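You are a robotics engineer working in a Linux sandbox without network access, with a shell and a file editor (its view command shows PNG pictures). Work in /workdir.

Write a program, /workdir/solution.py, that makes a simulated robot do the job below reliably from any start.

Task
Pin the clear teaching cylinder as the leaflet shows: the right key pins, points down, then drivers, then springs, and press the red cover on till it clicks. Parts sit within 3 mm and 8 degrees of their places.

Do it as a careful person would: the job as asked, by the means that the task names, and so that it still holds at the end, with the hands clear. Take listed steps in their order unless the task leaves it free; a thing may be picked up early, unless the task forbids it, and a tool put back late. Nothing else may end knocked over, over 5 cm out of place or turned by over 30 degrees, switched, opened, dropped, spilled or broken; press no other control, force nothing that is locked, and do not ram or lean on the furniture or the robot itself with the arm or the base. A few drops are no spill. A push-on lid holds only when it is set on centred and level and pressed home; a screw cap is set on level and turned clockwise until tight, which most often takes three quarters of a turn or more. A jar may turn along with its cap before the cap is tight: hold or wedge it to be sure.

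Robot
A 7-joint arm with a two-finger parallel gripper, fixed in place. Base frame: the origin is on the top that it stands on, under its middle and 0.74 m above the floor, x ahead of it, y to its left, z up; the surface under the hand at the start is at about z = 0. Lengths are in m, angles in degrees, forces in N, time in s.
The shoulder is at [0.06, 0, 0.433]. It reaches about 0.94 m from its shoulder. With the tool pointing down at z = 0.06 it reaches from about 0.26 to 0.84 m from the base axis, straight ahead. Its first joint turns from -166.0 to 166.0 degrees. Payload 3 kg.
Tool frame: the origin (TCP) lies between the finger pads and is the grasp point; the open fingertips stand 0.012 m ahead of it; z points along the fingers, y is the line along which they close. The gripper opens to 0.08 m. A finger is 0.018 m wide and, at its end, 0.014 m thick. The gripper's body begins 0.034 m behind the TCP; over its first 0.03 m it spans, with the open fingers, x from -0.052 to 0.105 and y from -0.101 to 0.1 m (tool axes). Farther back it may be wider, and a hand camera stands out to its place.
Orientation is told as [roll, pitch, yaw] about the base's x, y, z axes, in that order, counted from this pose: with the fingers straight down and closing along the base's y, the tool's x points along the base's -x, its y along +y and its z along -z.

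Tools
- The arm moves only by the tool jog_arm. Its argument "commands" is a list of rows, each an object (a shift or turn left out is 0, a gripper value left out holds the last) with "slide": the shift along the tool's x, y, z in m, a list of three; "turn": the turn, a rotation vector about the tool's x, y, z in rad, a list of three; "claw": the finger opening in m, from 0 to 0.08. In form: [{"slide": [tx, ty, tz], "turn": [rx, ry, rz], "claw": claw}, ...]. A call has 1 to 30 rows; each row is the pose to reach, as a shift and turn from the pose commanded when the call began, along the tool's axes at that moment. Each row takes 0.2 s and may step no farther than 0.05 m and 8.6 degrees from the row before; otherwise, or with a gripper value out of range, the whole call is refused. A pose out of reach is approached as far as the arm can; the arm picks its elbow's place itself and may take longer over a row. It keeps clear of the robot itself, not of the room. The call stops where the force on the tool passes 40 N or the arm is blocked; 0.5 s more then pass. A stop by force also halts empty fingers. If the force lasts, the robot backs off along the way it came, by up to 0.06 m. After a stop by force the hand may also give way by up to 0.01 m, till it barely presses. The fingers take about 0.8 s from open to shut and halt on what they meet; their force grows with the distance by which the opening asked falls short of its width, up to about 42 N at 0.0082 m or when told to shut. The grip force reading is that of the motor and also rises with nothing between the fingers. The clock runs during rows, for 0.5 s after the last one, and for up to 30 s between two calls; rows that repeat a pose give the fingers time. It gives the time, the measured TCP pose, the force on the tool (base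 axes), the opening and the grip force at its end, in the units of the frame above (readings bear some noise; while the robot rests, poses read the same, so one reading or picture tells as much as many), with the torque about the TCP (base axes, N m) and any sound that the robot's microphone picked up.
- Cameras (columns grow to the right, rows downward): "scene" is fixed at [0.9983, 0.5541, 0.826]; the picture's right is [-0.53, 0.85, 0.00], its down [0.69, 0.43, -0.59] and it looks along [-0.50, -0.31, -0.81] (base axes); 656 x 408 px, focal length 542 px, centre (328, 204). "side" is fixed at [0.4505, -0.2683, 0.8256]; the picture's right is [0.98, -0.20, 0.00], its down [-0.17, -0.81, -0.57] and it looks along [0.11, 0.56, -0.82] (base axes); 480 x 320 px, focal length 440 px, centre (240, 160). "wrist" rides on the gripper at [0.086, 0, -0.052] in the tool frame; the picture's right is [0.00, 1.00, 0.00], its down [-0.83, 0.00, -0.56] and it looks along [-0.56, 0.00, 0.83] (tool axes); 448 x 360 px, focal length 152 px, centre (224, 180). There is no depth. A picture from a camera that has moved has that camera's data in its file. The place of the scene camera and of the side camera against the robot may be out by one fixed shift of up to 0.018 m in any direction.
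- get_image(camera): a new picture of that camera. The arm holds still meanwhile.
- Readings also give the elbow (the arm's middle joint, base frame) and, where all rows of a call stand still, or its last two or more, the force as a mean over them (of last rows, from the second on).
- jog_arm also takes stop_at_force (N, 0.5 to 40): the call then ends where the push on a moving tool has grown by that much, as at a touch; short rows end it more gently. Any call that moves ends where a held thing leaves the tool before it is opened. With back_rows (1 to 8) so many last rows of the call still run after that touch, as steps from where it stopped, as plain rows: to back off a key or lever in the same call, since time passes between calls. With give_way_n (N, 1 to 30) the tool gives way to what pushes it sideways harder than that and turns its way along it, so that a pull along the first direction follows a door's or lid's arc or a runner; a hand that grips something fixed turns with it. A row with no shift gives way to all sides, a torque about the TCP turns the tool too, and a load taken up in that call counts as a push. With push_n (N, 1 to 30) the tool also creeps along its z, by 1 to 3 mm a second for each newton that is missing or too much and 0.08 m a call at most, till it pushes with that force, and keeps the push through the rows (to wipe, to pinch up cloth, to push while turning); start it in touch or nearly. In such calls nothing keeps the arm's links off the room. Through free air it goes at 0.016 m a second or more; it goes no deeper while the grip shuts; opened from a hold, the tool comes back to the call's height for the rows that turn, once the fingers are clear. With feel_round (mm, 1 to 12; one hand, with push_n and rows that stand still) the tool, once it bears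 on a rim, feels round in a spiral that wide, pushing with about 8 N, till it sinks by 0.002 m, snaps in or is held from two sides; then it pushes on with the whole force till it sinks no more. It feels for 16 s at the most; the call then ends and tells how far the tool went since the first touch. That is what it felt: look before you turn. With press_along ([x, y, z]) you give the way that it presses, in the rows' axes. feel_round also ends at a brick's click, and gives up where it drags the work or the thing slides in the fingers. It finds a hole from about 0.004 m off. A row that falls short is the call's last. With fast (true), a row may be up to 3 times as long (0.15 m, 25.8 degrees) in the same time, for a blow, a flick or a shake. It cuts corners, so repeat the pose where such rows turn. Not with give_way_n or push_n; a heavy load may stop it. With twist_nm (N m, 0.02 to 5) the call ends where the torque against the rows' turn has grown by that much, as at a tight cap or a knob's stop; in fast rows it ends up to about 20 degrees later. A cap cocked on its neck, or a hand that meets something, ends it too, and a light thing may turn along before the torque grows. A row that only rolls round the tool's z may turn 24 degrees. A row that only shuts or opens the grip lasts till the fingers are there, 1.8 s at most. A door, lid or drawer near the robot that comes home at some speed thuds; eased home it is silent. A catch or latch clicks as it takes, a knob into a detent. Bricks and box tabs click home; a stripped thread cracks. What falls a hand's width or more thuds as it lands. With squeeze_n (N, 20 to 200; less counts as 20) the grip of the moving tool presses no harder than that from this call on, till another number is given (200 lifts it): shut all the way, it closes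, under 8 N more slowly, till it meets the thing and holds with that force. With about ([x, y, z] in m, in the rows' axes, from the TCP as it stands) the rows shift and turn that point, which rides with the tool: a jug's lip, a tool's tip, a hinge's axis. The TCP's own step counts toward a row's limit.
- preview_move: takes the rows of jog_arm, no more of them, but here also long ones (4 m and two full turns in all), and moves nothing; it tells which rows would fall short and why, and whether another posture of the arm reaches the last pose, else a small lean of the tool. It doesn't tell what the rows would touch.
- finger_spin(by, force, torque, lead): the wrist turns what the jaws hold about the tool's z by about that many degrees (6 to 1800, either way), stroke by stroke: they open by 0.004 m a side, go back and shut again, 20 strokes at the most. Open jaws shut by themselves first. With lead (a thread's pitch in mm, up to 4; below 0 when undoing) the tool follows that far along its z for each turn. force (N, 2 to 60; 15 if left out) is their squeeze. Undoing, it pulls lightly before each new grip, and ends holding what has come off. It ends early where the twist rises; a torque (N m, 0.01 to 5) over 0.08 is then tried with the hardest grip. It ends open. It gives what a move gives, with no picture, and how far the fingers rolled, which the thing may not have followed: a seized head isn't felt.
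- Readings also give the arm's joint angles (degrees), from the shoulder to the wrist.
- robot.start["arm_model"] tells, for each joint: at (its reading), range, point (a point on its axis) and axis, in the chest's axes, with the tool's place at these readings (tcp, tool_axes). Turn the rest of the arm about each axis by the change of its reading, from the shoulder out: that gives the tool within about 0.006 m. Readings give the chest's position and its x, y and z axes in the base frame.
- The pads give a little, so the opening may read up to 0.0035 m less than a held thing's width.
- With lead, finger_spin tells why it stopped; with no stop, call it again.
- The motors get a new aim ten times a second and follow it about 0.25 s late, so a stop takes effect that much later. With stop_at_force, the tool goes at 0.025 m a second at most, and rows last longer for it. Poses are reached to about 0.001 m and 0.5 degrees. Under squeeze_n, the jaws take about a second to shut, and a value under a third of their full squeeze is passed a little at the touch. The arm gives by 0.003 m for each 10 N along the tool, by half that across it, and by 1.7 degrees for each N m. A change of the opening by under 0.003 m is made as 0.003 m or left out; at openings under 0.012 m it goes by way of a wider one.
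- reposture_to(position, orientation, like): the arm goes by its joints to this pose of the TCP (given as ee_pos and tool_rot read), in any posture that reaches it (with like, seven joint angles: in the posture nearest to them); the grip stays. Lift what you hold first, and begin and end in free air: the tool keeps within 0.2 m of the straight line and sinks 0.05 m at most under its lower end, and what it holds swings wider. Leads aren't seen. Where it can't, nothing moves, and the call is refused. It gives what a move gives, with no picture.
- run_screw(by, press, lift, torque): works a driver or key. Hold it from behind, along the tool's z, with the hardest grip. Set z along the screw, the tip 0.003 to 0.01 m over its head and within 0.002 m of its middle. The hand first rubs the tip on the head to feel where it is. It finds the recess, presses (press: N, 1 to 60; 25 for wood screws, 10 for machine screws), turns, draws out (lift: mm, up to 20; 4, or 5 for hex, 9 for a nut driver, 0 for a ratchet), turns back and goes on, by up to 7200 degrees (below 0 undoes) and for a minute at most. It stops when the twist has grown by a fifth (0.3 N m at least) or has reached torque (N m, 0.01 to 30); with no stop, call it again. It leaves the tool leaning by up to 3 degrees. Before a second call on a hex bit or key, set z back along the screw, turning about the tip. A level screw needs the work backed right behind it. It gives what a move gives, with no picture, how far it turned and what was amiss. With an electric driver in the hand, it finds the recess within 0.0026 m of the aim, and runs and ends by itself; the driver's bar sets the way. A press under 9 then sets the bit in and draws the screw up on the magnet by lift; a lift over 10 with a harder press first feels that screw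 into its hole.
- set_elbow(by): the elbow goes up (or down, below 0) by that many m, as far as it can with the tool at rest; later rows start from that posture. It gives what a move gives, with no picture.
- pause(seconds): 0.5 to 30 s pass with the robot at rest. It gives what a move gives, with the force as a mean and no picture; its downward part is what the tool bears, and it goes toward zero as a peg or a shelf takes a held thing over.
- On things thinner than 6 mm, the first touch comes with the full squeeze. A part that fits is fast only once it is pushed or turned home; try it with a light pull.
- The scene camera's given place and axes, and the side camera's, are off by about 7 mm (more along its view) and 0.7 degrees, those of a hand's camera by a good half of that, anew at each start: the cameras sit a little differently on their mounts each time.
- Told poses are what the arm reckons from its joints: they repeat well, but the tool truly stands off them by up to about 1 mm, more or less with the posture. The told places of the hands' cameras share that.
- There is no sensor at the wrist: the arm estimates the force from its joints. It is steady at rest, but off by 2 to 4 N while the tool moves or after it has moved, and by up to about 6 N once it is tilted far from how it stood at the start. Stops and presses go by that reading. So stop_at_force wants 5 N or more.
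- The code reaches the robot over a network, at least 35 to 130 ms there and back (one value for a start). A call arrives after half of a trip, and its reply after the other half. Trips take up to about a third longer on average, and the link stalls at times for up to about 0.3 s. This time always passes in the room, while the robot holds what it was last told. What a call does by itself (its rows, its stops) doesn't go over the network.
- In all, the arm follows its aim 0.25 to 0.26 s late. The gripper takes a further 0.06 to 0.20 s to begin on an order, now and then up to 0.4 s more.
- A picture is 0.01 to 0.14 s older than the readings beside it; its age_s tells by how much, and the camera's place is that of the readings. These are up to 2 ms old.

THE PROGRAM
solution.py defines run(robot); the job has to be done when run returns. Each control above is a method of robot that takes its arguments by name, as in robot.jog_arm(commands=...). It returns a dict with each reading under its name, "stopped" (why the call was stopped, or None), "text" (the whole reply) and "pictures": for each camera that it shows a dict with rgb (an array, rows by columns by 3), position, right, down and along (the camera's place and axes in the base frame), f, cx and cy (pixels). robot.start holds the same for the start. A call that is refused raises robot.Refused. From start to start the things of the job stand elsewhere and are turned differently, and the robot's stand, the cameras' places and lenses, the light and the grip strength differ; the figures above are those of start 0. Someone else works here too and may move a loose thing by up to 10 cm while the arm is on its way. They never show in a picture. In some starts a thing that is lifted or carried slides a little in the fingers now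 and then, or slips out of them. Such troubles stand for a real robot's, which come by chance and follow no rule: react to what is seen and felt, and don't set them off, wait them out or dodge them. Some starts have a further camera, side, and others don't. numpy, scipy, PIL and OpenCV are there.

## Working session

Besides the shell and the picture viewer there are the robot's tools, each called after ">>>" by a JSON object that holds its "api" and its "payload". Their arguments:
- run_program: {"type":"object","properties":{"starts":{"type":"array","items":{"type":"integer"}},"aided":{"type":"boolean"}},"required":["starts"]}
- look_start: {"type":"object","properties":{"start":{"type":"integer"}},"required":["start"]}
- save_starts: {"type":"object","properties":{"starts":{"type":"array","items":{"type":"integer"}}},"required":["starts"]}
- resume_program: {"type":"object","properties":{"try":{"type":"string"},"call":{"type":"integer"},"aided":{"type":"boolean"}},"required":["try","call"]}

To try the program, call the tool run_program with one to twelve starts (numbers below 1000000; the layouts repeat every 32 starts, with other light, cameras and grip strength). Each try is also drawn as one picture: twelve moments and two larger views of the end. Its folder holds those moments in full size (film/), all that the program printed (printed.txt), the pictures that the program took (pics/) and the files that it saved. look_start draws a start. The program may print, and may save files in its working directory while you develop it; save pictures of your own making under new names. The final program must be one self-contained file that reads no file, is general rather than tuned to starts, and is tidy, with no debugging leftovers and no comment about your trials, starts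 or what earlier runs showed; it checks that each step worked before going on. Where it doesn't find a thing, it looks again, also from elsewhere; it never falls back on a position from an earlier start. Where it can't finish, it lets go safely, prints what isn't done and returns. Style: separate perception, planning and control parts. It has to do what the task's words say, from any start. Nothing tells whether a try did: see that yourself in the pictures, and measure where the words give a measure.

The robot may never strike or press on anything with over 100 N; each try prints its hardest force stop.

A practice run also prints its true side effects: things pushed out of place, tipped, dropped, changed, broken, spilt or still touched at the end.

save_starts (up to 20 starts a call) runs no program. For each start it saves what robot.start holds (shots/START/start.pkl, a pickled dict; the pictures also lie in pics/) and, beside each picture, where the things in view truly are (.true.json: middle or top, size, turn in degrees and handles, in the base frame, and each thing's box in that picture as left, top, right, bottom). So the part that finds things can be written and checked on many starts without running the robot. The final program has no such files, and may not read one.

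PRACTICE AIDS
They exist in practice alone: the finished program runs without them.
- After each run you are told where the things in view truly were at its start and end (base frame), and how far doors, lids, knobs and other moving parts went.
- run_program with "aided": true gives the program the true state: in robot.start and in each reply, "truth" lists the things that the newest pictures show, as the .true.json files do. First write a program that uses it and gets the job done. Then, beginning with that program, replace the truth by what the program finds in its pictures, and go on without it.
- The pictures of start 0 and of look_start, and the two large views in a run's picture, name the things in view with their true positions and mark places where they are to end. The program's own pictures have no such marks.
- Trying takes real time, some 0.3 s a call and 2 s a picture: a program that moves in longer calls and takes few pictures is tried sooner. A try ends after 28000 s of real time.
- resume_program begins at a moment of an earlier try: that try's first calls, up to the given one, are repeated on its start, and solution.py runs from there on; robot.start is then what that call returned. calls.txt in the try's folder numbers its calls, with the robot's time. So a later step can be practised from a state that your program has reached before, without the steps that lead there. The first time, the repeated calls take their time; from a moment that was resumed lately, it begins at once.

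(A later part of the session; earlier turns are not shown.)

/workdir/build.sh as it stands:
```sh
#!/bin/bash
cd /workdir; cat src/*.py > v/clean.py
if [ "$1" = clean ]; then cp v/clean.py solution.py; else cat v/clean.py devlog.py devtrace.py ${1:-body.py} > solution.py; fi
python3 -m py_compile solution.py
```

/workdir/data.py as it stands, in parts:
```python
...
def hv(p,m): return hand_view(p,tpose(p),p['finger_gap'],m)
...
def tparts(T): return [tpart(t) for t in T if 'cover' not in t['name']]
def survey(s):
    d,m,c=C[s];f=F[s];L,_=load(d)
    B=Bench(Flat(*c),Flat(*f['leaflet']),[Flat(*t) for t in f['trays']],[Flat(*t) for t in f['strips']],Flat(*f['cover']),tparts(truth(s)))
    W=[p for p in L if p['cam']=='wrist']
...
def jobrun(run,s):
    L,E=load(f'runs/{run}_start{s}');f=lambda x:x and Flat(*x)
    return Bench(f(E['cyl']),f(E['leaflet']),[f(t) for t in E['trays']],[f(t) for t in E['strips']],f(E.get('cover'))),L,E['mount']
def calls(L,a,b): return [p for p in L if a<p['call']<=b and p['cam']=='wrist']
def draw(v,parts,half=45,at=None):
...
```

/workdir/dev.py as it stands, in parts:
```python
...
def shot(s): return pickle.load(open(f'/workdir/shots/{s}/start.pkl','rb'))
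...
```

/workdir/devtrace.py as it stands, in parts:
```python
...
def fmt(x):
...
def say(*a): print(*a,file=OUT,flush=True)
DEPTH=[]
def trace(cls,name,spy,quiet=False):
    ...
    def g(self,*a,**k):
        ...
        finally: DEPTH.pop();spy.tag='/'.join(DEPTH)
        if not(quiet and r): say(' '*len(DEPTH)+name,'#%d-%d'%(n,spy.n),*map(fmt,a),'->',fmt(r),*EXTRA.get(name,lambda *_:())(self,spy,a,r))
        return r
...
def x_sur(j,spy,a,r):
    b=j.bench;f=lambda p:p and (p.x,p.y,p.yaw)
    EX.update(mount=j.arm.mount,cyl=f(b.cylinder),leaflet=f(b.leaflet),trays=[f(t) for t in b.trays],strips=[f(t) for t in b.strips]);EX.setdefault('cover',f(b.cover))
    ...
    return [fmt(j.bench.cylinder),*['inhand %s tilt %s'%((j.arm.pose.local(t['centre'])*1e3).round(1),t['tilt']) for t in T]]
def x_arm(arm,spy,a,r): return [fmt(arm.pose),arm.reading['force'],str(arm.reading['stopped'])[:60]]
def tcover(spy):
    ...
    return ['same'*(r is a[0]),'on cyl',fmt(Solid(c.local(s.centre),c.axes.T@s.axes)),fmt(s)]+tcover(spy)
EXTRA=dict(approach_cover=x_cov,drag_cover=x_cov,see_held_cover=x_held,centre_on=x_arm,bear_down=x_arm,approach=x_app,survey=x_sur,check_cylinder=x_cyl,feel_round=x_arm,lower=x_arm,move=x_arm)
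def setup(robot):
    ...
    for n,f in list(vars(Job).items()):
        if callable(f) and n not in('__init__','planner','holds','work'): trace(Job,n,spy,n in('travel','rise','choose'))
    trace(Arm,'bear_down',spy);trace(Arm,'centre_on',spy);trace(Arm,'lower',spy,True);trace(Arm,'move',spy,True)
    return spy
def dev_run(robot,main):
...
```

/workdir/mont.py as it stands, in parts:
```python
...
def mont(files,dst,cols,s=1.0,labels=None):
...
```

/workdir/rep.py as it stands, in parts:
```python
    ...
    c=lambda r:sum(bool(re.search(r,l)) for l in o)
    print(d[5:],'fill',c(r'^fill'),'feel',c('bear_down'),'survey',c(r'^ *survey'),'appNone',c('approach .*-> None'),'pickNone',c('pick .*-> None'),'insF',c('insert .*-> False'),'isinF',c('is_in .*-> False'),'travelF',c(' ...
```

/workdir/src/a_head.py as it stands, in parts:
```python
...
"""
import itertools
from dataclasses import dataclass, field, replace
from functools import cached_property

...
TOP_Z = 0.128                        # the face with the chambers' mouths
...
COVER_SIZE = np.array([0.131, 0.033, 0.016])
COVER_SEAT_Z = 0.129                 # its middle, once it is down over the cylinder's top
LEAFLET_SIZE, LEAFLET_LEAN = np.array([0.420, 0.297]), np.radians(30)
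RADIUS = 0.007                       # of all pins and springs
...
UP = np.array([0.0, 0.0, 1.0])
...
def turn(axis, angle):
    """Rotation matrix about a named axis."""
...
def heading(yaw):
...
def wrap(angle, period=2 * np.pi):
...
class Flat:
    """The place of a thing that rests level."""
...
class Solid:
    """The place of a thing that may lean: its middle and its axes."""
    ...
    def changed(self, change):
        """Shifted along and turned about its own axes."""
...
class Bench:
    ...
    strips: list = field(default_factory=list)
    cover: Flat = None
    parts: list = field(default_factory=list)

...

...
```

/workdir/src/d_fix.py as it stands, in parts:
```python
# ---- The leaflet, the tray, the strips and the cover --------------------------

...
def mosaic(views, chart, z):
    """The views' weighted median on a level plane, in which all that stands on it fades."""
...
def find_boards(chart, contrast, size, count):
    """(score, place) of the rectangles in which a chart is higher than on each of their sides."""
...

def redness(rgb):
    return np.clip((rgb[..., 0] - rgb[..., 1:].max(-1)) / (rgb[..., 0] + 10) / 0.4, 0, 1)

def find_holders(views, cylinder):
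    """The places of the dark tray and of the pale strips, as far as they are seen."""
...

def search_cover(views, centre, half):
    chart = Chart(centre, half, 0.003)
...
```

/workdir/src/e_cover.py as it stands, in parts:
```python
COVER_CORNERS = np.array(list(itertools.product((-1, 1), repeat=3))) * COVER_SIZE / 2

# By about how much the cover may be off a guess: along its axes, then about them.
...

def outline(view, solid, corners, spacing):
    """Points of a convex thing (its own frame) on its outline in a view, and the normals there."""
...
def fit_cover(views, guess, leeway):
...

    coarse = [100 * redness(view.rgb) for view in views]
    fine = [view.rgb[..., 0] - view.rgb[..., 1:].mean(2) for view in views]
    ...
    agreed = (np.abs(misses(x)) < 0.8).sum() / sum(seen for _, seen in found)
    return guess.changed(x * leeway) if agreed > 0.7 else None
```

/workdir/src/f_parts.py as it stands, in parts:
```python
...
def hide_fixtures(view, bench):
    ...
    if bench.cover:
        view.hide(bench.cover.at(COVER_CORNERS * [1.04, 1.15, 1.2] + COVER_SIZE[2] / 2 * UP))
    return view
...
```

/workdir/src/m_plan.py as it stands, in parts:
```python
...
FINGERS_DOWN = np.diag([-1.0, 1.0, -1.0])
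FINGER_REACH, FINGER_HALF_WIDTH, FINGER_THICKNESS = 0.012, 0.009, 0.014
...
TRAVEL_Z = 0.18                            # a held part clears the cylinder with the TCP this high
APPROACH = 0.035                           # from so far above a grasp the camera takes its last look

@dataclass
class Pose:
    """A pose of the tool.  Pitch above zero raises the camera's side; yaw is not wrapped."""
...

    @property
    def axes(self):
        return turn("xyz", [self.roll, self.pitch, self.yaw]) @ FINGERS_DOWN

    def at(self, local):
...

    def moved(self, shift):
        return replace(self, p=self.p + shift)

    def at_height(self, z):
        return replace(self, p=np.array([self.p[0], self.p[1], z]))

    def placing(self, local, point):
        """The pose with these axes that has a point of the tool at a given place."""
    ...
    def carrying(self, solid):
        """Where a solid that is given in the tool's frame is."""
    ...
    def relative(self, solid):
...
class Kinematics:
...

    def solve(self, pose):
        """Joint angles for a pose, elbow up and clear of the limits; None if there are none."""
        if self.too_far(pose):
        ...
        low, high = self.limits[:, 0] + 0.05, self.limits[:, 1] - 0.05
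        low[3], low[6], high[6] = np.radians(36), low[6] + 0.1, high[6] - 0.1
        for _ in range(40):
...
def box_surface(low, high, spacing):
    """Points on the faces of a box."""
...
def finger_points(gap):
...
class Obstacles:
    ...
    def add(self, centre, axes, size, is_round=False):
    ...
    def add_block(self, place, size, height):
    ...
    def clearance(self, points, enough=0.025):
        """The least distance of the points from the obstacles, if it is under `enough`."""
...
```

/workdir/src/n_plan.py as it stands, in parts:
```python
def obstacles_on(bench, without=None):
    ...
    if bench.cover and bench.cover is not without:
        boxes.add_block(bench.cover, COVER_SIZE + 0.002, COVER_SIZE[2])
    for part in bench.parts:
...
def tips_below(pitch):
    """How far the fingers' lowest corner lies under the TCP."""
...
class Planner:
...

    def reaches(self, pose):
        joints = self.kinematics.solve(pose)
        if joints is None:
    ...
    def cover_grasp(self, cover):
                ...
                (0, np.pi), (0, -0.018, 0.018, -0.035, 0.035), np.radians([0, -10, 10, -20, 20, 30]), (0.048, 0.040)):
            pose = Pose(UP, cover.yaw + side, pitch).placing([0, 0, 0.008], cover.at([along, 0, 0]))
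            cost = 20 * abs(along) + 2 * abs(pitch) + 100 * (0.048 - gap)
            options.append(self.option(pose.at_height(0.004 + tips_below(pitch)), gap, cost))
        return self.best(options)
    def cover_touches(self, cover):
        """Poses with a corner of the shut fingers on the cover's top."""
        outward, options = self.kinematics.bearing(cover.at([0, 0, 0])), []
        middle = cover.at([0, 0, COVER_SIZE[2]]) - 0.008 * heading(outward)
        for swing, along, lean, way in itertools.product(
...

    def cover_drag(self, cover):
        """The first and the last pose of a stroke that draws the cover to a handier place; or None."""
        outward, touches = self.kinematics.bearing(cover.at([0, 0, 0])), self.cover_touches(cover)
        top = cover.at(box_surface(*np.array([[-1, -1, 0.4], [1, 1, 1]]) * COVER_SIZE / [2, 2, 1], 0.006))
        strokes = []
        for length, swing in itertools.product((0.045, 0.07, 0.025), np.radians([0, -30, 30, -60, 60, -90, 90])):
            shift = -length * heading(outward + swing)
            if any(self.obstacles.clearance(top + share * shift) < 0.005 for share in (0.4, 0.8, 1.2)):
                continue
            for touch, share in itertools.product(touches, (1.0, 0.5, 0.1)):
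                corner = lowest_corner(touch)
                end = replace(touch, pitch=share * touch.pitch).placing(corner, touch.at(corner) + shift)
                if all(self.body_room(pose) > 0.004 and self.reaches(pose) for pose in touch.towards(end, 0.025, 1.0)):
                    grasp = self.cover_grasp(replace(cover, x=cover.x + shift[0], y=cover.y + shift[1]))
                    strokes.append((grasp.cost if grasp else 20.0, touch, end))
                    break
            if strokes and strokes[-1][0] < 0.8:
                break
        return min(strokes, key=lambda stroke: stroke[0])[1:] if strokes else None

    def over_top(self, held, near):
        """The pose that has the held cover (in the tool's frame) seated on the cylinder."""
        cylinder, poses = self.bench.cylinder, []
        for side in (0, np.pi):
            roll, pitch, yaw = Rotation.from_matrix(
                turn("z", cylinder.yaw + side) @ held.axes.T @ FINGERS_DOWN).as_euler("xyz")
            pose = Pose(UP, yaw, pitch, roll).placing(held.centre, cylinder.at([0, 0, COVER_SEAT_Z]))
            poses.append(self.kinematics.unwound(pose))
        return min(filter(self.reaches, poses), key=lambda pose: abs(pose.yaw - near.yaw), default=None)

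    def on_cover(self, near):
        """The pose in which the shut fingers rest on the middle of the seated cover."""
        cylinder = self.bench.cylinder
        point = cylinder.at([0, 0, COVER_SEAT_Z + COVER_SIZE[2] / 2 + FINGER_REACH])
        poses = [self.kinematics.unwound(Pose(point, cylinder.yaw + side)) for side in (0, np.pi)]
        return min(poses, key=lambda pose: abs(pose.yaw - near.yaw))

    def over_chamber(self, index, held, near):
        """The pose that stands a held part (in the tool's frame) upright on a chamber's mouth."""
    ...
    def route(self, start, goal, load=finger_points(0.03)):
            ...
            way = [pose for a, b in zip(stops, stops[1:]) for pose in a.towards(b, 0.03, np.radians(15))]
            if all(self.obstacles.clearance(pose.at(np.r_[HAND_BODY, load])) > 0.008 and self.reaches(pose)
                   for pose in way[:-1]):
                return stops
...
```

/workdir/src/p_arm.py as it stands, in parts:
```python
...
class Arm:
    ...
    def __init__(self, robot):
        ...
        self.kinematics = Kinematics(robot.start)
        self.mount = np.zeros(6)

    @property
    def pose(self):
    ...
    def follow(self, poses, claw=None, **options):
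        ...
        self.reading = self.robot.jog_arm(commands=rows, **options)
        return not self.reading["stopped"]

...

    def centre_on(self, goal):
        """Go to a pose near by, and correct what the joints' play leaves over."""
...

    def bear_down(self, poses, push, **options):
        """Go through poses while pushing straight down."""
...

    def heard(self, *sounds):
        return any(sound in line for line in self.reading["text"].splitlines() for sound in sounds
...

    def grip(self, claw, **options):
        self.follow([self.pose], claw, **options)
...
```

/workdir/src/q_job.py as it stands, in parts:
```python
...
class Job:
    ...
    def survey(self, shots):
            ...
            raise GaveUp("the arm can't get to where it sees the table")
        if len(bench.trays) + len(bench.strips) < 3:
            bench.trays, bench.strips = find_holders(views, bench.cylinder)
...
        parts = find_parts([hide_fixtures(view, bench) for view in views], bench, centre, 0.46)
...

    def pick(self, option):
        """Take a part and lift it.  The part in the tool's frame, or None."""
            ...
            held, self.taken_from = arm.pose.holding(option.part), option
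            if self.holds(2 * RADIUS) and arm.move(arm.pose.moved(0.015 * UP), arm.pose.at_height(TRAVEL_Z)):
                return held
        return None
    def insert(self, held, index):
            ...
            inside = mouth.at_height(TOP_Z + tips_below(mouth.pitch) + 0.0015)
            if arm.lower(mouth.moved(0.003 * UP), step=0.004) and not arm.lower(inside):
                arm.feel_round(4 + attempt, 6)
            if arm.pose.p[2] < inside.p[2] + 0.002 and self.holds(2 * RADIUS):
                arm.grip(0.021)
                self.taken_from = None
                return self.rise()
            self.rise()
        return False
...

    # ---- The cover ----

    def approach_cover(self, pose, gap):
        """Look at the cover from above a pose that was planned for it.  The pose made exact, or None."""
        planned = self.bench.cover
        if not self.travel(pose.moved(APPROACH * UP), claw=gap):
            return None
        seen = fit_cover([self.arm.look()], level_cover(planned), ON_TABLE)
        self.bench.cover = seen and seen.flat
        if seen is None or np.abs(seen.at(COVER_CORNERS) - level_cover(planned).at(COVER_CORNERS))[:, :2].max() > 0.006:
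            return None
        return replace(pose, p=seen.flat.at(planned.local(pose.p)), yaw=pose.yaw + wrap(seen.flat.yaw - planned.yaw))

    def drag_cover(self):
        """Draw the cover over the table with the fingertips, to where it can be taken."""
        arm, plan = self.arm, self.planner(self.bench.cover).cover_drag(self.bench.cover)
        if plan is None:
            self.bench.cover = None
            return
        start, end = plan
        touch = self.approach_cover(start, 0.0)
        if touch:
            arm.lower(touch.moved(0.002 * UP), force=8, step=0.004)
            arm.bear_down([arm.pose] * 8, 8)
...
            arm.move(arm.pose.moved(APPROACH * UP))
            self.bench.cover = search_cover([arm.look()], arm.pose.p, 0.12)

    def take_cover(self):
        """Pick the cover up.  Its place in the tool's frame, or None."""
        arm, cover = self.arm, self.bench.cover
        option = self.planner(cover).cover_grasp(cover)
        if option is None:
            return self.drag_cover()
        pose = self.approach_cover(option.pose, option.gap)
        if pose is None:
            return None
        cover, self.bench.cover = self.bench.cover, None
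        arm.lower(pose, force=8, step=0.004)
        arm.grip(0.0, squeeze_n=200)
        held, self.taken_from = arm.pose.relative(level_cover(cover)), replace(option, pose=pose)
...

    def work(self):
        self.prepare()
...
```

```bash
cd /workdir && sed -i "s/re.findall('heard/re.findall(r'heard/" rep.py && cat > t41.py <<'E'
from data import *
B,L,m=jobrun('014',1);K=Kinematics(shot(1));B.cover=None;P=Planner(K,B)
a=Pose(np.array([.527,-.2149,.18]),np.pi,np.radians(21));b=Pose(np.array([.5653,-.2152,.18]),np.pi)
print(K.unwound(a),K.unwound(b),K.bearing(a.p),K.bearing(b.p))
for q in K.unwound(a).towards(K.unwound(b),.03,.26): print(P.body_room(q),K.solve(q),P.reaches(q))
ims=[]
B,L,m=jobrun('014',10)
for p in L:
    if p['tag'].endswith('approach_cover'):
        v=hv(p,m);f=fit_cover([v],level_cover(B.cover),ON_TABLE);print(f.centre);ims.append(draw(v,[f],110)[:800,240:640])
for s in(21,10):
  B,L,m=jobrun('014',s)
  p=[p for p in L if p['tag'].endswith('seat_cover')][0];v=hv(p,m);im=cv2.resize(p['rgb'],None,fx=2,fy=2,interpolation=cv2.INTER_CUBIC)
  f=fit_cylinder(v,B.cylinder,.004);print(B.cylinder.local([f[0].x,f[0].y,0]))
  for q in f[1].pixels: cv2.circle(im,tuple(((q+.5)*2).astype(int)),1,(0,255,0))
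  ims.append(im[:,250:650])
mont(ims,'v/a.png',4,.9)
E
python3 t41.py
```

```text
Pose(p=array([ 0.527 , -0.2149,  0.18  ]), yaw=np.float64(3.1415926535897936), pitch=np.float64(0.3665191429188092), roll=0.0) Pose(p=array([ 0.5653, -0.2152,  0.18  ]), yaw=np.float64(3.1415926535897936), pitch=0.0, roll=0.0) -0.4312412205465061 -0.4025893965522837
0.025 None False
0.025 None False
[0.6974 0.3531 0.008 ]
[0.6966 0.3535 0.0077]
[-0.0003 -0.0008  0.    ]
[-0.0003 -0.0004  0.    ]
```

View /workdir/v/a.png

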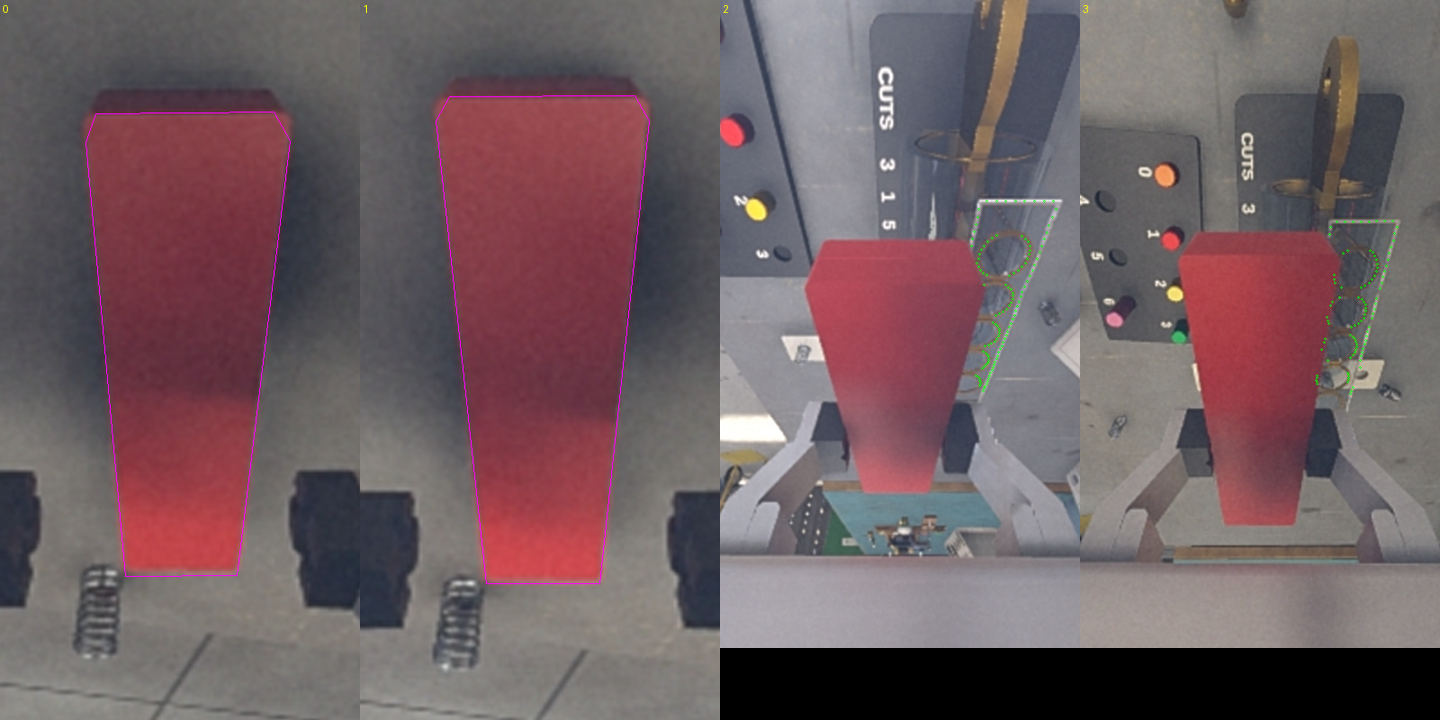

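```bash
cd /workdir && python3 - <<'E'
def sub(f,a,b,n=1):
    s=open(f).read();assert s.count(a)>=1,(f,a);open(f,'w').write(s.replace(a,b,n))
def cut(f,a,b,new):
    s=open(f).read();i=s.index(a);j=s.index(b,i) if b else len(s);open(f,'w').write(s[:i]+new+s[j:])
# --- the cover as a Solid
sub('src/a_head.py','    cover: Flat = None','    cover: Solid = None')
sub('src/a_head.py','''    @property
    def flat(self):
        return Flat(*self.centre[:2], np.arctan2(self.axes[1, 0], self.axes[0, 0]))
''','''    def moved(self, shift):
        return Solid(self.centre + shift, self.axes)

    @property
    def flat(self):
        return Flat(*self.centre[:2], np.arctan2(self.axes[1, 0], self.axes[0, 0]))
''')
sub('src/a_head.py','''COVER_SEAT_Z =''','''COVER_CORNERS = np.array(list(itertools.product((-1, 1), repeat=3))) * COVER_SIZE / 2
COVER_SEAT_Z =''')
sub('src/a_head.py','''@dataclass
class Bench''','''def is_down(cover, cylinder):
    """Whether the cover has slipped over the cylinder's top on all sides."""
    rim = cylinder.local(cover.at(COVER_CORNERS[::2]))
    return np.abs(rim[:, :2].mean(0)).max() < 0.007 and TOP_Z - 0.012 < rim[:, 2].max() < TOP_Z - 0.002


@dataclass
class Bench''')
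cut('src/d_fix.py','def redness','def find_holders','')
cut('src/d_fix.py','def search_cover',None,'')
sub('src/d_fix.py','# ---- The leaflet, the tray, the strips and the cover --------------------------','# ---- The leaflet, the tray and the strips -------------------------------------')
cut('src/e_cover.py','COVER_CORNERS =','def outline','''# ---- The cover ----------------------------------------------------------------

# By about how much the cover may be off a guess: along its axes, then about them.
ON_TABLE = np.array([0.010, 0.010, 0.001, 0.01, 0.01, 0.10])
IN_HAND = np.array([0.004, 0.0003, 0.002, 0.005, 0.03, 0.005])
ANYHOW = np.array([0.010, 0.010, 0.005, 0.15, 0.05, 0.10])


def redness(rgb, full):
    """From 0 for the picture's usual colour to 1 where red stands out by the share `full`."""
    share = (rgb[..., 0] - rgb[..., 1:].max(-1)) / (rgb[..., 0] + 10)
    return np.clip((share - max(np.median(share), 0.0)) / full, 0, 1)


def search_cover(views, centre, half, height):
    """Roughly, the cover in a patch, if its middle is at about that height; None if it isn't there."""
    chart = Chart(centre, half, 0.003)
    red = redness(mosaic(views, chart, height + COVER_SIZE[2] / 2)[0], 0.35)
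    score, place = find_boards(chart, red, COVER_SIZE[:2], 1)[0]
    return Solid(place.at(height * UP), place.axes) if score > 0.4 else None


''')
sub('src/e_cover.py','100 * redness(view.rgb)','100 * redness(view.rgb, 0.2)')
sub('src/e_cover.py','''    return guess.changed(x * leeway) if agreed > 0.7 else None
''','''    return guess.changed(x * leeway) if agreed > 0.7 else None


def refit_cover(view, guess):
    """The cover where it has been put down or has fallen."""
    is_on_table = guess.centre[2] < COVER_SIZE[2] / 2 + 0.002
    return (is_on_table and fit_cover([view], guess, ON_TABLE)) or fit_cover([view], guess, ANYHOW)
''')
sub('src/f_parts.py',' + COVER_SIZE[2] / 2 * UP))','))')
sub('src/n_plan.py','boxes.add_block(bench.cover, COVER_SIZE + 0.002, COVER_SIZE[2])','boxes.add(bench.cover.centre, bench.cover.axes, COVER_SIZE + [0.002, 0.002, 0])')
sub('src/m_plan.py','''    def solve(self, pose):
        """Joint angles for a pose, elbow up and clear of the limits; None if there are none."""''','''    def solve(self, pose, spare=0.1):
        """Joint angles for a pose, elbow up and with some turn to spare in the last; None if there are none."""''')
sub('src/m_plan.py','low[6] + 0.1, high[6] - 0.1','low[6] + spare, high[6] - spare')
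sub('src/n_plan.py','''    def reaches(self, pose):
        joints = self.kinematics.solve(pose)''','''    def reaches(self, pose, spare=0.1):
        joints = self.kinematics.solve(pose, spare)''')
sub('src/n_plan.py','> 0.008 and self.reaches(pose)\n','> 0.008 and self.reaches(pose, -0.1)\n')
sub('src/n_plan.py','''            pose = Pose(UP, cover.yaw + side, pitch).placing([0, 0, 0.008], cover.at([along, 0, 0]))
            cost = 20 * abs(along) + 2 * abs(pitch) + 100 * (0.048 - gap)
            options.append(self.option(pose.at_height(0.004 + tips_below(pitch)), gap, cost))''','''            point = cover.at([along, 0, 0])
            pose = Pose(UP, cover.flat.yaw + side, pitch).placing([0, 0, 0.008], point)
            cost = 20 * abs(along) + 2 * abs(pitch) + 100 * (0.048 - gap)
            options.append(self.option(pose.at_height(point[2] - 0.004 + tips_below(pitch)), gap, cost))''')
sub('src/n_plan.py','''self.kinematics.bearing(cover.at([0, 0, 0])), []
        middle = cover.at([0, 0, COVER_SIZE[2]])''','''self.kinematics.bearing(cover.centre), []
        middle = cover.at([0, 0, COVER_SIZE[2] / 2])''')
cut('src/n_plan.py','    def cover_drag','    def over_chamber','''    def cover_drag(self, cover):
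        """The first and the last pose of a stroke that draws the cover to a handier place; or None."""
        outward, touches = self.kinematics.bearing(cover.centre), self.cover_touches(cover)
        top = cover.at(box_surface([-1, -1, 0] * COVER_SIZE / 2, COVER_SIZE / 2, 0.006))
        strokes = []
        for length, swing in itertools.product((0.045, 0.07, 0.025), np.radians([0, -30, 30, -60, 60, -90, 90])):
            shift = -length * heading(outward + swing)
            if any(self.obstacles.clearance(top + share * shift) < 0.005 for share in (0.4, 0.8, 1.2)):
                continue
            for touch, share in itertools.product(touches, (0.1, 0.5, 1.0)):
                corner = lowest_corner(touch)
                end = replace(touch, pitch=share * touch.pitch).placing(corner, touch.at(corner) + shift)
                if all(self.body_room(pose) > 0.004 and self.reaches(pose) for pose in touch.towards(end, 0.025, 1.0)):
                    grasp = self.cover_grasp(cover.moved(0.8 * shift))
                    strokes.append((grasp.cost if grasp else 20 - length * np.cos(swing), touch, end))
                    break
            if strokes and strokes[-1][0] < 0.8:
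                break
        return min(strokes, key=lambda stroke: stroke[0])[1:] if strokes else None

    def over_top(self, held, near):
        """The pose that has the held cover (in the tool's frame) seated on the cylinder; or None."""
        cylinder, poses = self.bench.cylinder, []
        for side in (0, np.pi):
            roll, pitch, yaw = Rotation.from_matrix(
                turn("z", cylinder.yaw + side) @ held.axes.T @ FINGERS_DOWN).as_euler("xyz")
            pose = Pose(UP, yaw, pitch, roll).placing(held.centre, cylinder.at([0, 0, COVER_SEAT_Z]))
            poses.append(self.kinematics.unwound(pose))
        return min(filter(self.reaches, poses), key=lambda pose: abs(pose.yaw - near.yaw), default=None)

    def on_cover(self, cover, along):
        """The pose in which the shut fingers rest on the cover, that far from its middle."""
        point = cover.at([along, 0, COVER_SIZE[2] / 2]) + FINGER_REACH * UP
        options = [self.option(Pose(point, cover.flat.yaw + side), 0.0, 0.0) for side in (0, np.pi)]
        return min(options, key=lambda option: option.cost).pose

''')
cut('src/p_arm.py','    def centre_on','    def bear_down','')
cut('src/p_arm.py','    def heard','    def grip','')
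sub('src/p_arm.py','''        self.mount = np.zeros(6)
''','''        self.mount = np.zeros(6)
        self.has_clicked = False
''')
sub('src/p_arm.py','''        return not self.reading["stopped"]''','''        self.has_clicked |= bool(re.search(r"heard:.*(snap|click)", self.reading["text"]))
        return not self.reading["stopped"]''')
sub('src/a_head.py','import itertools\n','import itertools\nimport re\n')
sub('src/q_job.py','''        if len(bench.trays) + len(bench.strips) < 3:
            bench.trays, bench.strips = find_holders(views, bench.cylinder)
        bench.cover = search_cover(views, centre, 0.48)''','''        trays, strips = find_holders(views, bench.cylinder)
        bench.trays, bench.strips = max(trays, bench.trays, key=len), max(strips, bench.strips, key=len)
        bench.cover = search_cover(views, centre, 0.48, COVER_SIZE[2] / 2)''')
cut('src/q_job.py','    # ---- The cover ----','    def work','''    # ---- The cover ----

    def find_cover(self):
        """Look for the cover on the cylinder, else all over the table."""
        cylinder = self.bench.cylinder
        above = self.planner().viewpoint(cylinder.at([0, 0, 0]), self.arm.pose.yaw, 0.21)
        if above and self.travel(above, claw=0.08):
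            view = self.arm.look()
            guess = search_cover([view], [cylinder.x, cylinder.y], 0.16, COVER_SEAT_Z + 0.003)
            self.bench.cover = guess and refit_cover(view, guess)
        if self.bench.cover is None:
            self.survey(self.tour())

    def approach_cover(self, pose, gap):
        """Look at the cover from above a pose that was planned for it.  The pose made exact, or None."""
        planned = self.bench.cover
        if not self.travel(pose.moved(APPROACH * UP), claw=gap):
            return None
        seen = self.bench.cover = refit_cover(self.arm.look(), planned)
        if seen is None or np.abs(seen.at(COVER_CORNERS) - planned.at(COVER_CORNERS)).max() > 0.006:
            return None
        swing = wrap(seen.flat.yaw - planned.flat.yaw)
        return replace(pose, p=seen.centre + turn("z", swing) @ (pose.p - planned.centre), yaw=pose.yaw + swing)

    def drag_cover(self):
        """Draw the cover over the table with the fingertips, to where it can be taken."""
        arm, stroke = self.arm, self.planner(self.bench.cover).cover_drag(self.bench.cover)
        if stroke is None:
            self.bench.cover = None
            return
        start, end = stroke
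        touch = self.approach_cover(start, 0.0)
        if touch:
            arm.lower(touch.moved(0.002 * UP), force=8, step=0.004)
            arm.bear_down([arm.pose] * 8, 8)
            arm.bear_down(arm.pose.towards(end.moved(arm.pose.p - start.p), 0.004, np.radians(2)), 8)
            arm.move(arm.pose.moved(APPROACH * UP))
            self.bench.cover = search_cover([arm.look()], arm.pose.p, 0.12, COVER_SIZE[2] / 2)

    def take_cover(self, option):
        """Pick the cover up.  Its place in the tool's frame, or None."""
        arm, pose = self.arm, self.approach_cover(option.pose, option.gap)
        if pose is None:
            return None
        cover, self.bench.cover = self.bench.cover, None
        arm.lower(pose, force=8, step=0.004)
        arm.grip(0.0, squeeze_n=200)
        held, self.taken_from = arm.pose.relative(cover), replace(option, pose=pose)
        return held if self.holds(COVER_SIZE[1]) and self.lift() else None

    def see_held_cover(self, held, view):
        """The cover in the tool's frame, as it may have slid or tipped in the fingers."""
        guess = self.arm.pose.carrying(held)
        seen = fit_cover([view], guess, IN_HAND) or fit_cover([view], guess, ANYHOW)
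        return self.arm.pose.relative(seen) if seen else held

    def seat_cover(self, held):
        """Carry the held cover to the cylinder, slip it over the top and let go of it there."""
        arm = self.arm
        load = np.r_[finger_points(COVER_SIZE[1]), held.at(box_surface(-COVER_SIZE / 2, COVER_SIZE / 2, 0.011))]
        for attempt in range(6):
            seat, aside = self.planner().over_top(held, arm.pose), -0.055 * self.bench.cylinder.axes[:, 1]
            if seat is None or not self.travel(seat.moved(aside).at_height(TRAVEL_Z), load=load):
                return
            view = arm.look()
            held = self.see_held_cover(held, view)
            view.hide(arm.pose.carrying(held).at(COVER_CORNERS * [1.02, 1.1, 1.2]))
            self.check_cylinder(view)
            seat = self.planner().over_top(held, arm.pose)
            if seat is None or not self.holds(COVER_SIZE[1]) or not arm.move(seat.at_height(TRAVEL_Z)):
                return
            arm.lower(seat.moved(0.011 * UP), force=8, step=0.004)
            arm.lower(seat, force=6, step=0.001)
            for feel in (False, True):
                if feel:
                    arm.feel_round(3 + attempt, 8)
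                if not self.holds(COVER_SIZE[1]):
                    return
                held = self.see_held_cover(held, arm.look())
                if arm.has_clicked or is_down(arm.pose.carrying(held), self.bench.cylinder):
                    self.release(0.046)
                    return

    def press_cover(self):
        """Press on the seated cover, harder each time, till it clicks."""
        arm = self.arm
        for along, forces in ((0.0, (15, 25, 33, 40)), (-0.035, (25, 35)), (0.035, (25, 35))):
            rest = self.planner().on_cover(self.bench.cover, along)
            if arm.has_clicked or not self.travel(rest.moved(0.008 * UP), claw=0.0):
                break
            for force in forces:
                arm.lower(rest.moved(-0.016 * UP), force=force, step=0.001)
                arm.move(rest.moved(0.004 * UP))
                if arm.has_clicked:
                    break
        self.bench.cover = None

    def put_cover_on(self):
        """Do what the cover's place calls for, till it is seen to be down and has clicked."""
        self.arm.has_clicked, presses = False, 0
        for _ in range(20):
            cover = self.bench.cover
            if cover is None:
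                self.find_cover()
            elif not is_down(cover, self.bench.cylinder):
                self.arm.has_clicked = False
                option = self.planner(cover).cover_grasp(cover)
                held = self.take_cover(option) if option else self.drag_cover()
                if held:
                    self.seat_cover(held)
                self.let_go()
            elif self.arm.has_clicked:
                return
            elif presses < 2:
                presses += 1
                self.press_cover()
            else:
                raise GaveUp("the cover is on but did not click")
        raise GaveUp("the cover could not be put on")

''')
sub('src/q_job.py','''    def pick(self''','''    def lift(self):
        """Draw what is held out of its place, and up.  False if it was lost."""
        return self.arm.move(self.arm.pose.moved(0.015 * UP), self.arm.pose.at_height(TRAVEL_Z))

    def release(self, gap):
        self.arm.grip(gap)
        self.taken_from = None
        self.rise()

    def pick(self''')
sub('src/q_job.py','arm.move(arm.pose.moved(0.015 * UP), arm.pose.at_height(TRAVEL_Z)):\n                return held','self.lift():\n                return held')
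sub('src/q_job.py','''            if arm.lower(mouth.moved(0.003 * UP), step=0.004) and not arm.lower(inside):
                arm.feel_round(4 + attempt, 6)
            if arm.pose.p[2] < inside.p[2] + 0.002 and self.holds(2 * RADIUS):
                arm.grip(0.021)
                self.taken_from = None
                return self.rise()
''','''            arm.lower(mouth.moved(0.003 * UP), force=7, step=0.004)
            if not arm.lower(inside) and self.holds(2 * RADIUS):
                arm.feel_round(4 + attempt, 6)
            if arm.pose.p[2] < inside.p[2] + 0.002 and self.holds(2 * RADIUS):
                self.release(0.021)
                return True
''')
s=open('devtrace.py').read()
s=s.replace("trace(Arm,'centre_on',spy);","").replace("f=lambda p:p and (p.x,p.y,p.yaw)","f=lambda p:p and (f(p.flat) if isinstance(p,Solid) else (p.x,p.y,p.yaw))").replace("approach_cover=x_cov,","approach_cover=x_cov,find_cover=x_cov,")
s=s.replace("if not(quiet and r):","if not(quiet and (r or name in QUIET)):").replace("DEPTH=[]","DEPTH=[];QUIET=('move','release')").replace("n in('travel','rise','choose')","n in('travel','rise','choose','lift','release')")
s=s.replace("str(arm.reading['stopped'])[:60]","re.sub('stopped in row .*?: |the force on the tool changed.*|; the comm.*','',str(arm.reading['stopped']))[:70]").replace("QUIET=('move','release')","QUIET=('release',)").replace("if not(quiet and (r or name in QUIET)):","if not(quiet and (r or name in QUIET or DEPTH[-1:]==['lower'])):").replace("*map(fmt,a),'->'","*map(fmt,a[:0 if name in('bear_down','see_held_cover') else 9]),'->'")
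open('devtrace.py','w').write(s)
s=open('data.py').read()
s=s.replace("Flat(*f['cover'])","lev(Flat(*f['cover']))").replace("f(E.get('cover'))","lev(f(E.get('cover')))").replace("def survey(s)","def lev(p): return p and Solid(p.at([0,0,.008]),p.axes)\ndef survey(s)")
open('data.py','w').write(s)
E
cat > t41.py <<'E'
from data import *
for run,ss in(('014',(21,4,10,1)),):
 for s in ss:
  B,L,m=jobrun(run,s)
  for p in L:
    if p['tag'].endswith('approach_cover'):
        t=[t for t in p['truth'] if 'cover' in t['name']][0];T=lev(Flat(*t['centre'][:2],np.radians(t['yaw'])));v=hv(p,m);o=[]
        for d in((.004,0),(-.004,.002),(0,-.004),(.008,.003)):
          for lw in(ON_TABLE,ANYHOW):
            f=fit_cover([v],T.changed(np.r_[d,0,0,0,.03]),lw);o.append(f and ((f.centre-T.centre)@T.axes*1e3).round(1))
        print(s,*o)
E
python3 t41.py
```

```text
21 [ 0.2 -1.  -0.5] [ 0.3 -0.9 -0.4] [ 0.2 -1.  -0.5] [ 0.3 -0.9 -0.4] [ 0.2 -1.  -0.5] [ 0.3 -0.9 -0.4] [ 0.2 -1.  -0.5] [ 0.3 -0.9 -0.4]
21 [ 0.  -0.7 -0.4] [ 0.  -0.7 -0.3] [ 0.  -0.7 -0.4] [-0.  -0.7 -0.3] [ 0.  -0.7 -0.4] [ 0.  -0.7 -0.3] [ 0.  -0.7 -0.4] [ 0.  -0.7 -0.3]
21 [ 0.2 -0.1 -0.4] [ 0.2 -0.1 -0.4] [ 0.2 -0.1 -0.4] [ 0.2 -0.1 -0.4] [ 0.2 -0.1 -0.4] [ 0.2 -0.1 -0.4] [ 0.2 -0.1 -0.4] [ 0.2 -0.1 -0.4]
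21 [ 0.4 -0.4  0. ] [ 0.4 -0.3  0.1] [ 0.4 -0.4  0. ] [ 0.4 -0.3  0.1] [ 0.4 -0.4  0. ] [ 0.4 -0.3  0.1] [ 0.4 -0.4  0. ] [ 0.4 -0.3  0.1]
4 [-0.9 -0.1 -0.1] [-0.9 -0.1 -0.1] [-0.9 -0.1 -0.1] [-0.9 -0.1 -0.1] [-0.9 -0.1 -0.1] [-0.9 -0.1 -0.1] [-0.9 -0.1 -0.1] [-0.5  0.1  0.2]
4 [-0.1  0.   0.2] [-0.1  0.   0.2] [-0.1  0.   0.2] [-0.1  0.   0.2] [-0.1  0.   0.2] [-0.1  0.   0.2] [-0.1  0.   0.2] [1.5 0.  0.5]
10 [-0.5 -0.8  0.2] [-3.3 -0.9 -0.2] [-0.6 -0.9  0.2] [-3.3 -0.9 -0.2] [-3.4 -0.9 -0.1] [-3.3 -0.9 -0.2] [-0.2 -0.8  0.2] [-0.5 -0.9  0.2]
10 [ 0.5 -0.8  0.2] [ 0.5 -0.8  0.2] [ 0.5 -0.8  0.2] [ 0.5 -0.8  0.2] [-0.6 -0.8 -0.1] [ 0.5 -0.8  0.2] [ 0.5 -0.8  0.2] [ 0.5 -0.8  0.2]
1 [-0.2 -7.4 -0.7] [-1.6 -6.3 -1.8] [-0.3 -7.3 -0.7] [-1.7 -6.  -2. ] [-0.2 -7.4 -0.7] [-1.5 -6.5 -1.6] [-0.2 -7.3 -0.7] [-1.2 -6.4 -1.5]
1 [0.2 0.4 0.2] [0.4 0.5 0.3] [0.2 0.4 0.2] [0.4 0.5 0.3] [0.2 0.4 0.2] [0.4 0.5 0.3] [0.2 0.4 0.2] [0.4 0.5 0.3]
```

```bash
cd /workdir && cat > t42.py <<'E'
from data import *
B,L,m=jobrun('014',10)
p=[p for p in L if p['tag'].endswith('approach_cover')][0];v=hv(p,m)
r=redness(v.rgb,.2);sh=(v.rgb[...,0]-v.rgb[...,1:].max(-1))/(v.rgb[...,0]+10)
rows=np.where(r[:,224]>.8)[0];y=rows.min()
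for k in range(y-12,y+10): print(k,v.rgb[k,215:235].mean(0).round(),sh[k,215:235].mean().round(2),r[k,215:235].mean().round(2))
E
python3 t42.py
```

```text
114 [78. 78. 83.] -0.06 0.0
115 [77. 77. 81.] -0.06 0.0
116 [72. 72. 78.] -0.07 0.0
117 [72. 72. 78.] -0.08 0.0
118 [70. 71. 77.] -0.09 0.0
119 [68. 67. 75.] -0.09 0.0
120 [71. 67. 76.] -0.05 0.0
121 [64. 52. 63.] 0.0 0.01
122 [68. 51. 63.] 0.07 0.22
123 [72. 51. 64.] 0.1 0.37
124 [74. 52. 64.] 0.12 0.48
125 [74. 51. 62.] 0.14 0.58
126 [80. 50. 60.] 0.22 0.96
127 [97. 52. 61.] 0.34 1.0
128 [132.  70.  78.] 0.38 1.0
129 [136.  66.  74.] 0.43 1.0
130 [136.  64.  72.] 0.44 1.0
131 [136.  64.  72.] 0.44 1.0
132 [136.  65.  72.] 0.44 1.0
133 [135.  64.  72.] 0.44 1.0
134 [135.  64.  72.] 0.44 1.0
135 [134.  64.  71.] 0.44 1.0
```

```bash
cd /workdir && python3 - <<'E'
def sub(f,a,b,n=1):
    s=open(f).read();assert s.count(a)>=1,(f,a);open(f,'w').write(s.replace(a,b,n))
sub('src/e_cover.py','''    share = (rgb[..., 0] - rgb[..., 1:].max(-1)) / (rgb[..., 0] + 10)
    return np.clip((share - max(np.median(share), 0.0)) / full, 0, 1)''','''    share = (rgb[..., 0] - rgb[..., 1]) / (rgb[..., 0] + rgb[..., 1] + 10)
    return np.clip((share - np.median(share[rgb[..., 0] > 0])) / full, 0, 1)''')
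sub('src/e_cover.py','redness(view.rgb, 0.2)','redness(view.rgb, 0.14)')
sub('src/e_cover.py','[0], 0.35)','[0], 0.25)')
E
python3 t41.py | cut -c1-170; cat > t43.py <<'E'
from data import *
for s in C:
    B,V,W=survey(s);c=B.cover;B.cover=None;V=[hide_fixtures(v,B) for v in V];f=search_cover(V,[B.cylinder.x,B.cylinder.y],.48,.008)
    ch=Chart([B.cylinder.x,B.cylinder.y],.48,.003);red=redness(mosaic(V,ch,.016)[0],.25)
    print(s,(f.centre-c.centre).round(4),[round(x[0],2) for x in find_boards(ch,red,COVER_SIZE[:2],3)])
E
python3 t43.py
cat > body_s.py <<'E'
def main(r):
    j=Job(r);j.prepare();arm=j.arm;rng=np.random.default_rng(1)
    for _ in range(6):
        if j.bench.cover is None: j.find_cover()
        o=j.planner(j.bench.cover).cover_grasp(j.bench.cover);held=j.take_cover(o) if o else j.drag_cover()
        if held: break
    for k in range(10):
        seat=j.planner().over_top(held,arm.pose);j.travel(seat.moved(-.055*j.bench.cylinder.axes[:,1]).at_height(TRAVEL_Z))
        view=arm.look();held=j.see_held_cover(held,view);view.hide(arm.pose.carrying(held).at(COVER_CORNERS*[1.02,1.1,1.2]));j.check_cylinder(view)
        seat=j.planner().over_top(held,arm.pose);e=rng.normal(size=3)*[1,1,.3]*(k>=4);seat=replace(seat.moved(np.r_[e[:2],0]/1e3),yaw=seat.yaw+np.radians(e[2]))
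        arm.move(seat.at_height(TRAVEL_Z));arm.lower(seat.moved(.011*UP),force=8,step=.004);arm.lower(seat,force=6,step=.001);res=[]
        for feel in(0,1):
            if feel: arm.feel_round(3,8)
            held=j.see_held_cover(held,arm.look());res.append(bool(is_down(arm.pose.carrying(held),j.bench.cylinder)))
            if res[-1]: break
        say('TRIAL',e.round(1),res,arm.has_clicked,fmt(j.bench.cylinder))
        if arm.has_clicked: break
        arm.move(arm.pose.moved(.012*UP),step=.002)
    j.seat_cover(held);j.put_cover_on()
def run(robot): dev_run(robot,main)
E
./build.sh body_s.py
```

```text
21 [ 0.2 -0.9 -0.5] [ 0.3 -0.8 -0.4] [ 0.2 -0.9 -0.5] [ 0.3 -0.8 -0.4] [ 0.2 -0.9 -0.5] [ 0.3 -0.8 -0.4] [ 0.2 -0.9 -0.5] [ 0.3 -0.8 -0.4]
21 [ 0.  -0.7 -0.4] [ 0.  -0.6 -0.3] [ 0.  -0.7 -0.4] [-0.  -0.6 -0.3] [ 0.  -0.7 -0.4] [-0.  -0.6 -0.3] [ 0.  -0.7 -0.4] [ 0.  -0.6 -0.3]
21 [ 0.2 -0.1 -0.4] [ 0.2 -0.1 -0.4] [ 0.2 -0.1 -0.4] [ 0.2 -0.1 -0.4] [ 0.2 -0.1 -0.4] [ 0.2 -0.1 -0.4] [ 0.2 -0.1 -0.4] [ 0.2 -0.1 -0.4]
21 [ 0.4 -0.4  0. ] [ 0.4 -0.3  0.1] [ 0.4 -0.3  0. ] [ 0.4 -0.3  0.1] [ 0.4 -0.4  0. ] [ 0.4 -0.3  0.1] [ 0.4 -0.4  0. ] [ 0.4 -0.3  0.1]
4 [-0.9 -0.1 -0.1] [-0.8 -0.1 -0.1] [-0.9 -0.1 -0.1] [-0.9 -0.1 -0.1] [-0.9 -0.1 -0.2] [-0.9 -0.1 -0.1] [-0.9 -0.1 -0.1] [-0.8 -0.1 -0. ]
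4 [-0.1  0.   0.2] [-0.1  0.   0.3] [-0.1  0.   0.2] [-0.1  0.   0.2] [-0.1  0.   0.2] [-0.1  0.   0.3] [-0.1  0.   0.2] [-0.1  0.   0.3]
10 [ 0.5 -0.8  0.4] [ 0.5 -0.9  0.4] [ 0.5 -0.8  0.3] [ 0.5 -0.9  0.4] [ 0.5 -0.8  0.3] [ 0.5 -0.9  0.4] [ 0.5 -0.8  0.4] [ 0.5 -0.9  0.4]
10 [ 0.5 -0.8  0.2] [ 0.5 -0.8  0.2] [ 0.5 -0.8  0.2] [ 0.5 -0.8  0.2] [ 0.5 -0.8  0.2] [ 0.5 -0.8  0.2] [ 0.5 -0.8  0.2] [ 0.5 -0.8  0.2]
1 [-0.3 -7.3 -0.7] [-1.1 -6.5 -1.4] [-0.3 -7.3 -0.8] [-1.1 -6.2 -1.7] [-0.2 -7.4 -0.7] [-1.1 -6.7 -1.3] [-0.2 -7.3 -0.7] [-0.8 -6.5 -1.4]
1 [0.2 0.4 0.2] [0.4 0.5 0.3] [0.2 0.4 0.2] [0.4 0.5 0.2] [0.2 0.4 0.2] [0.4 0.5 0.3] [0.2 0.4 0.2] [0.4 0.5 0.3]
1 [-0.0014  0.0004 -0.    ] [0.52, 0.13, 0.1]
10 [ 0.0006 -0.0012  0.    ] [0.73, 0.11, 0.1]
13 [-0.0005 -0.0031  0.    ] [0.48, 0.11, 0.09]
14 [-0.008  -0.0043  0.    ] [0.56, 0.13, 0.08]
15 [0.0008 0.0033 0.    ] [0.54, 0.13, 0.11]
16 [ 0.0014 -0.0008 -0.    ] [0.63, 0.15, 0.1]
17 [-0.0011 -0.0009 -0.    ] [0.74, 0.11, 0.11]
20 [0.     0.0011 0.    ] [0.74, 0.16, 0.08]
21 [-0.0003  0.0022  0.    ] [0.56, 0.09, 0.08]
38 [-0.0069 -0.0003  0.    ] [0.52, 0.12, 0.09]
4 [0.0016 0.0016 0.    ] [0.47, 0.11, 0.11]
8 [-0.0012 -0.0083 -0.    ] [0.49, 0.1, 0.08]
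```

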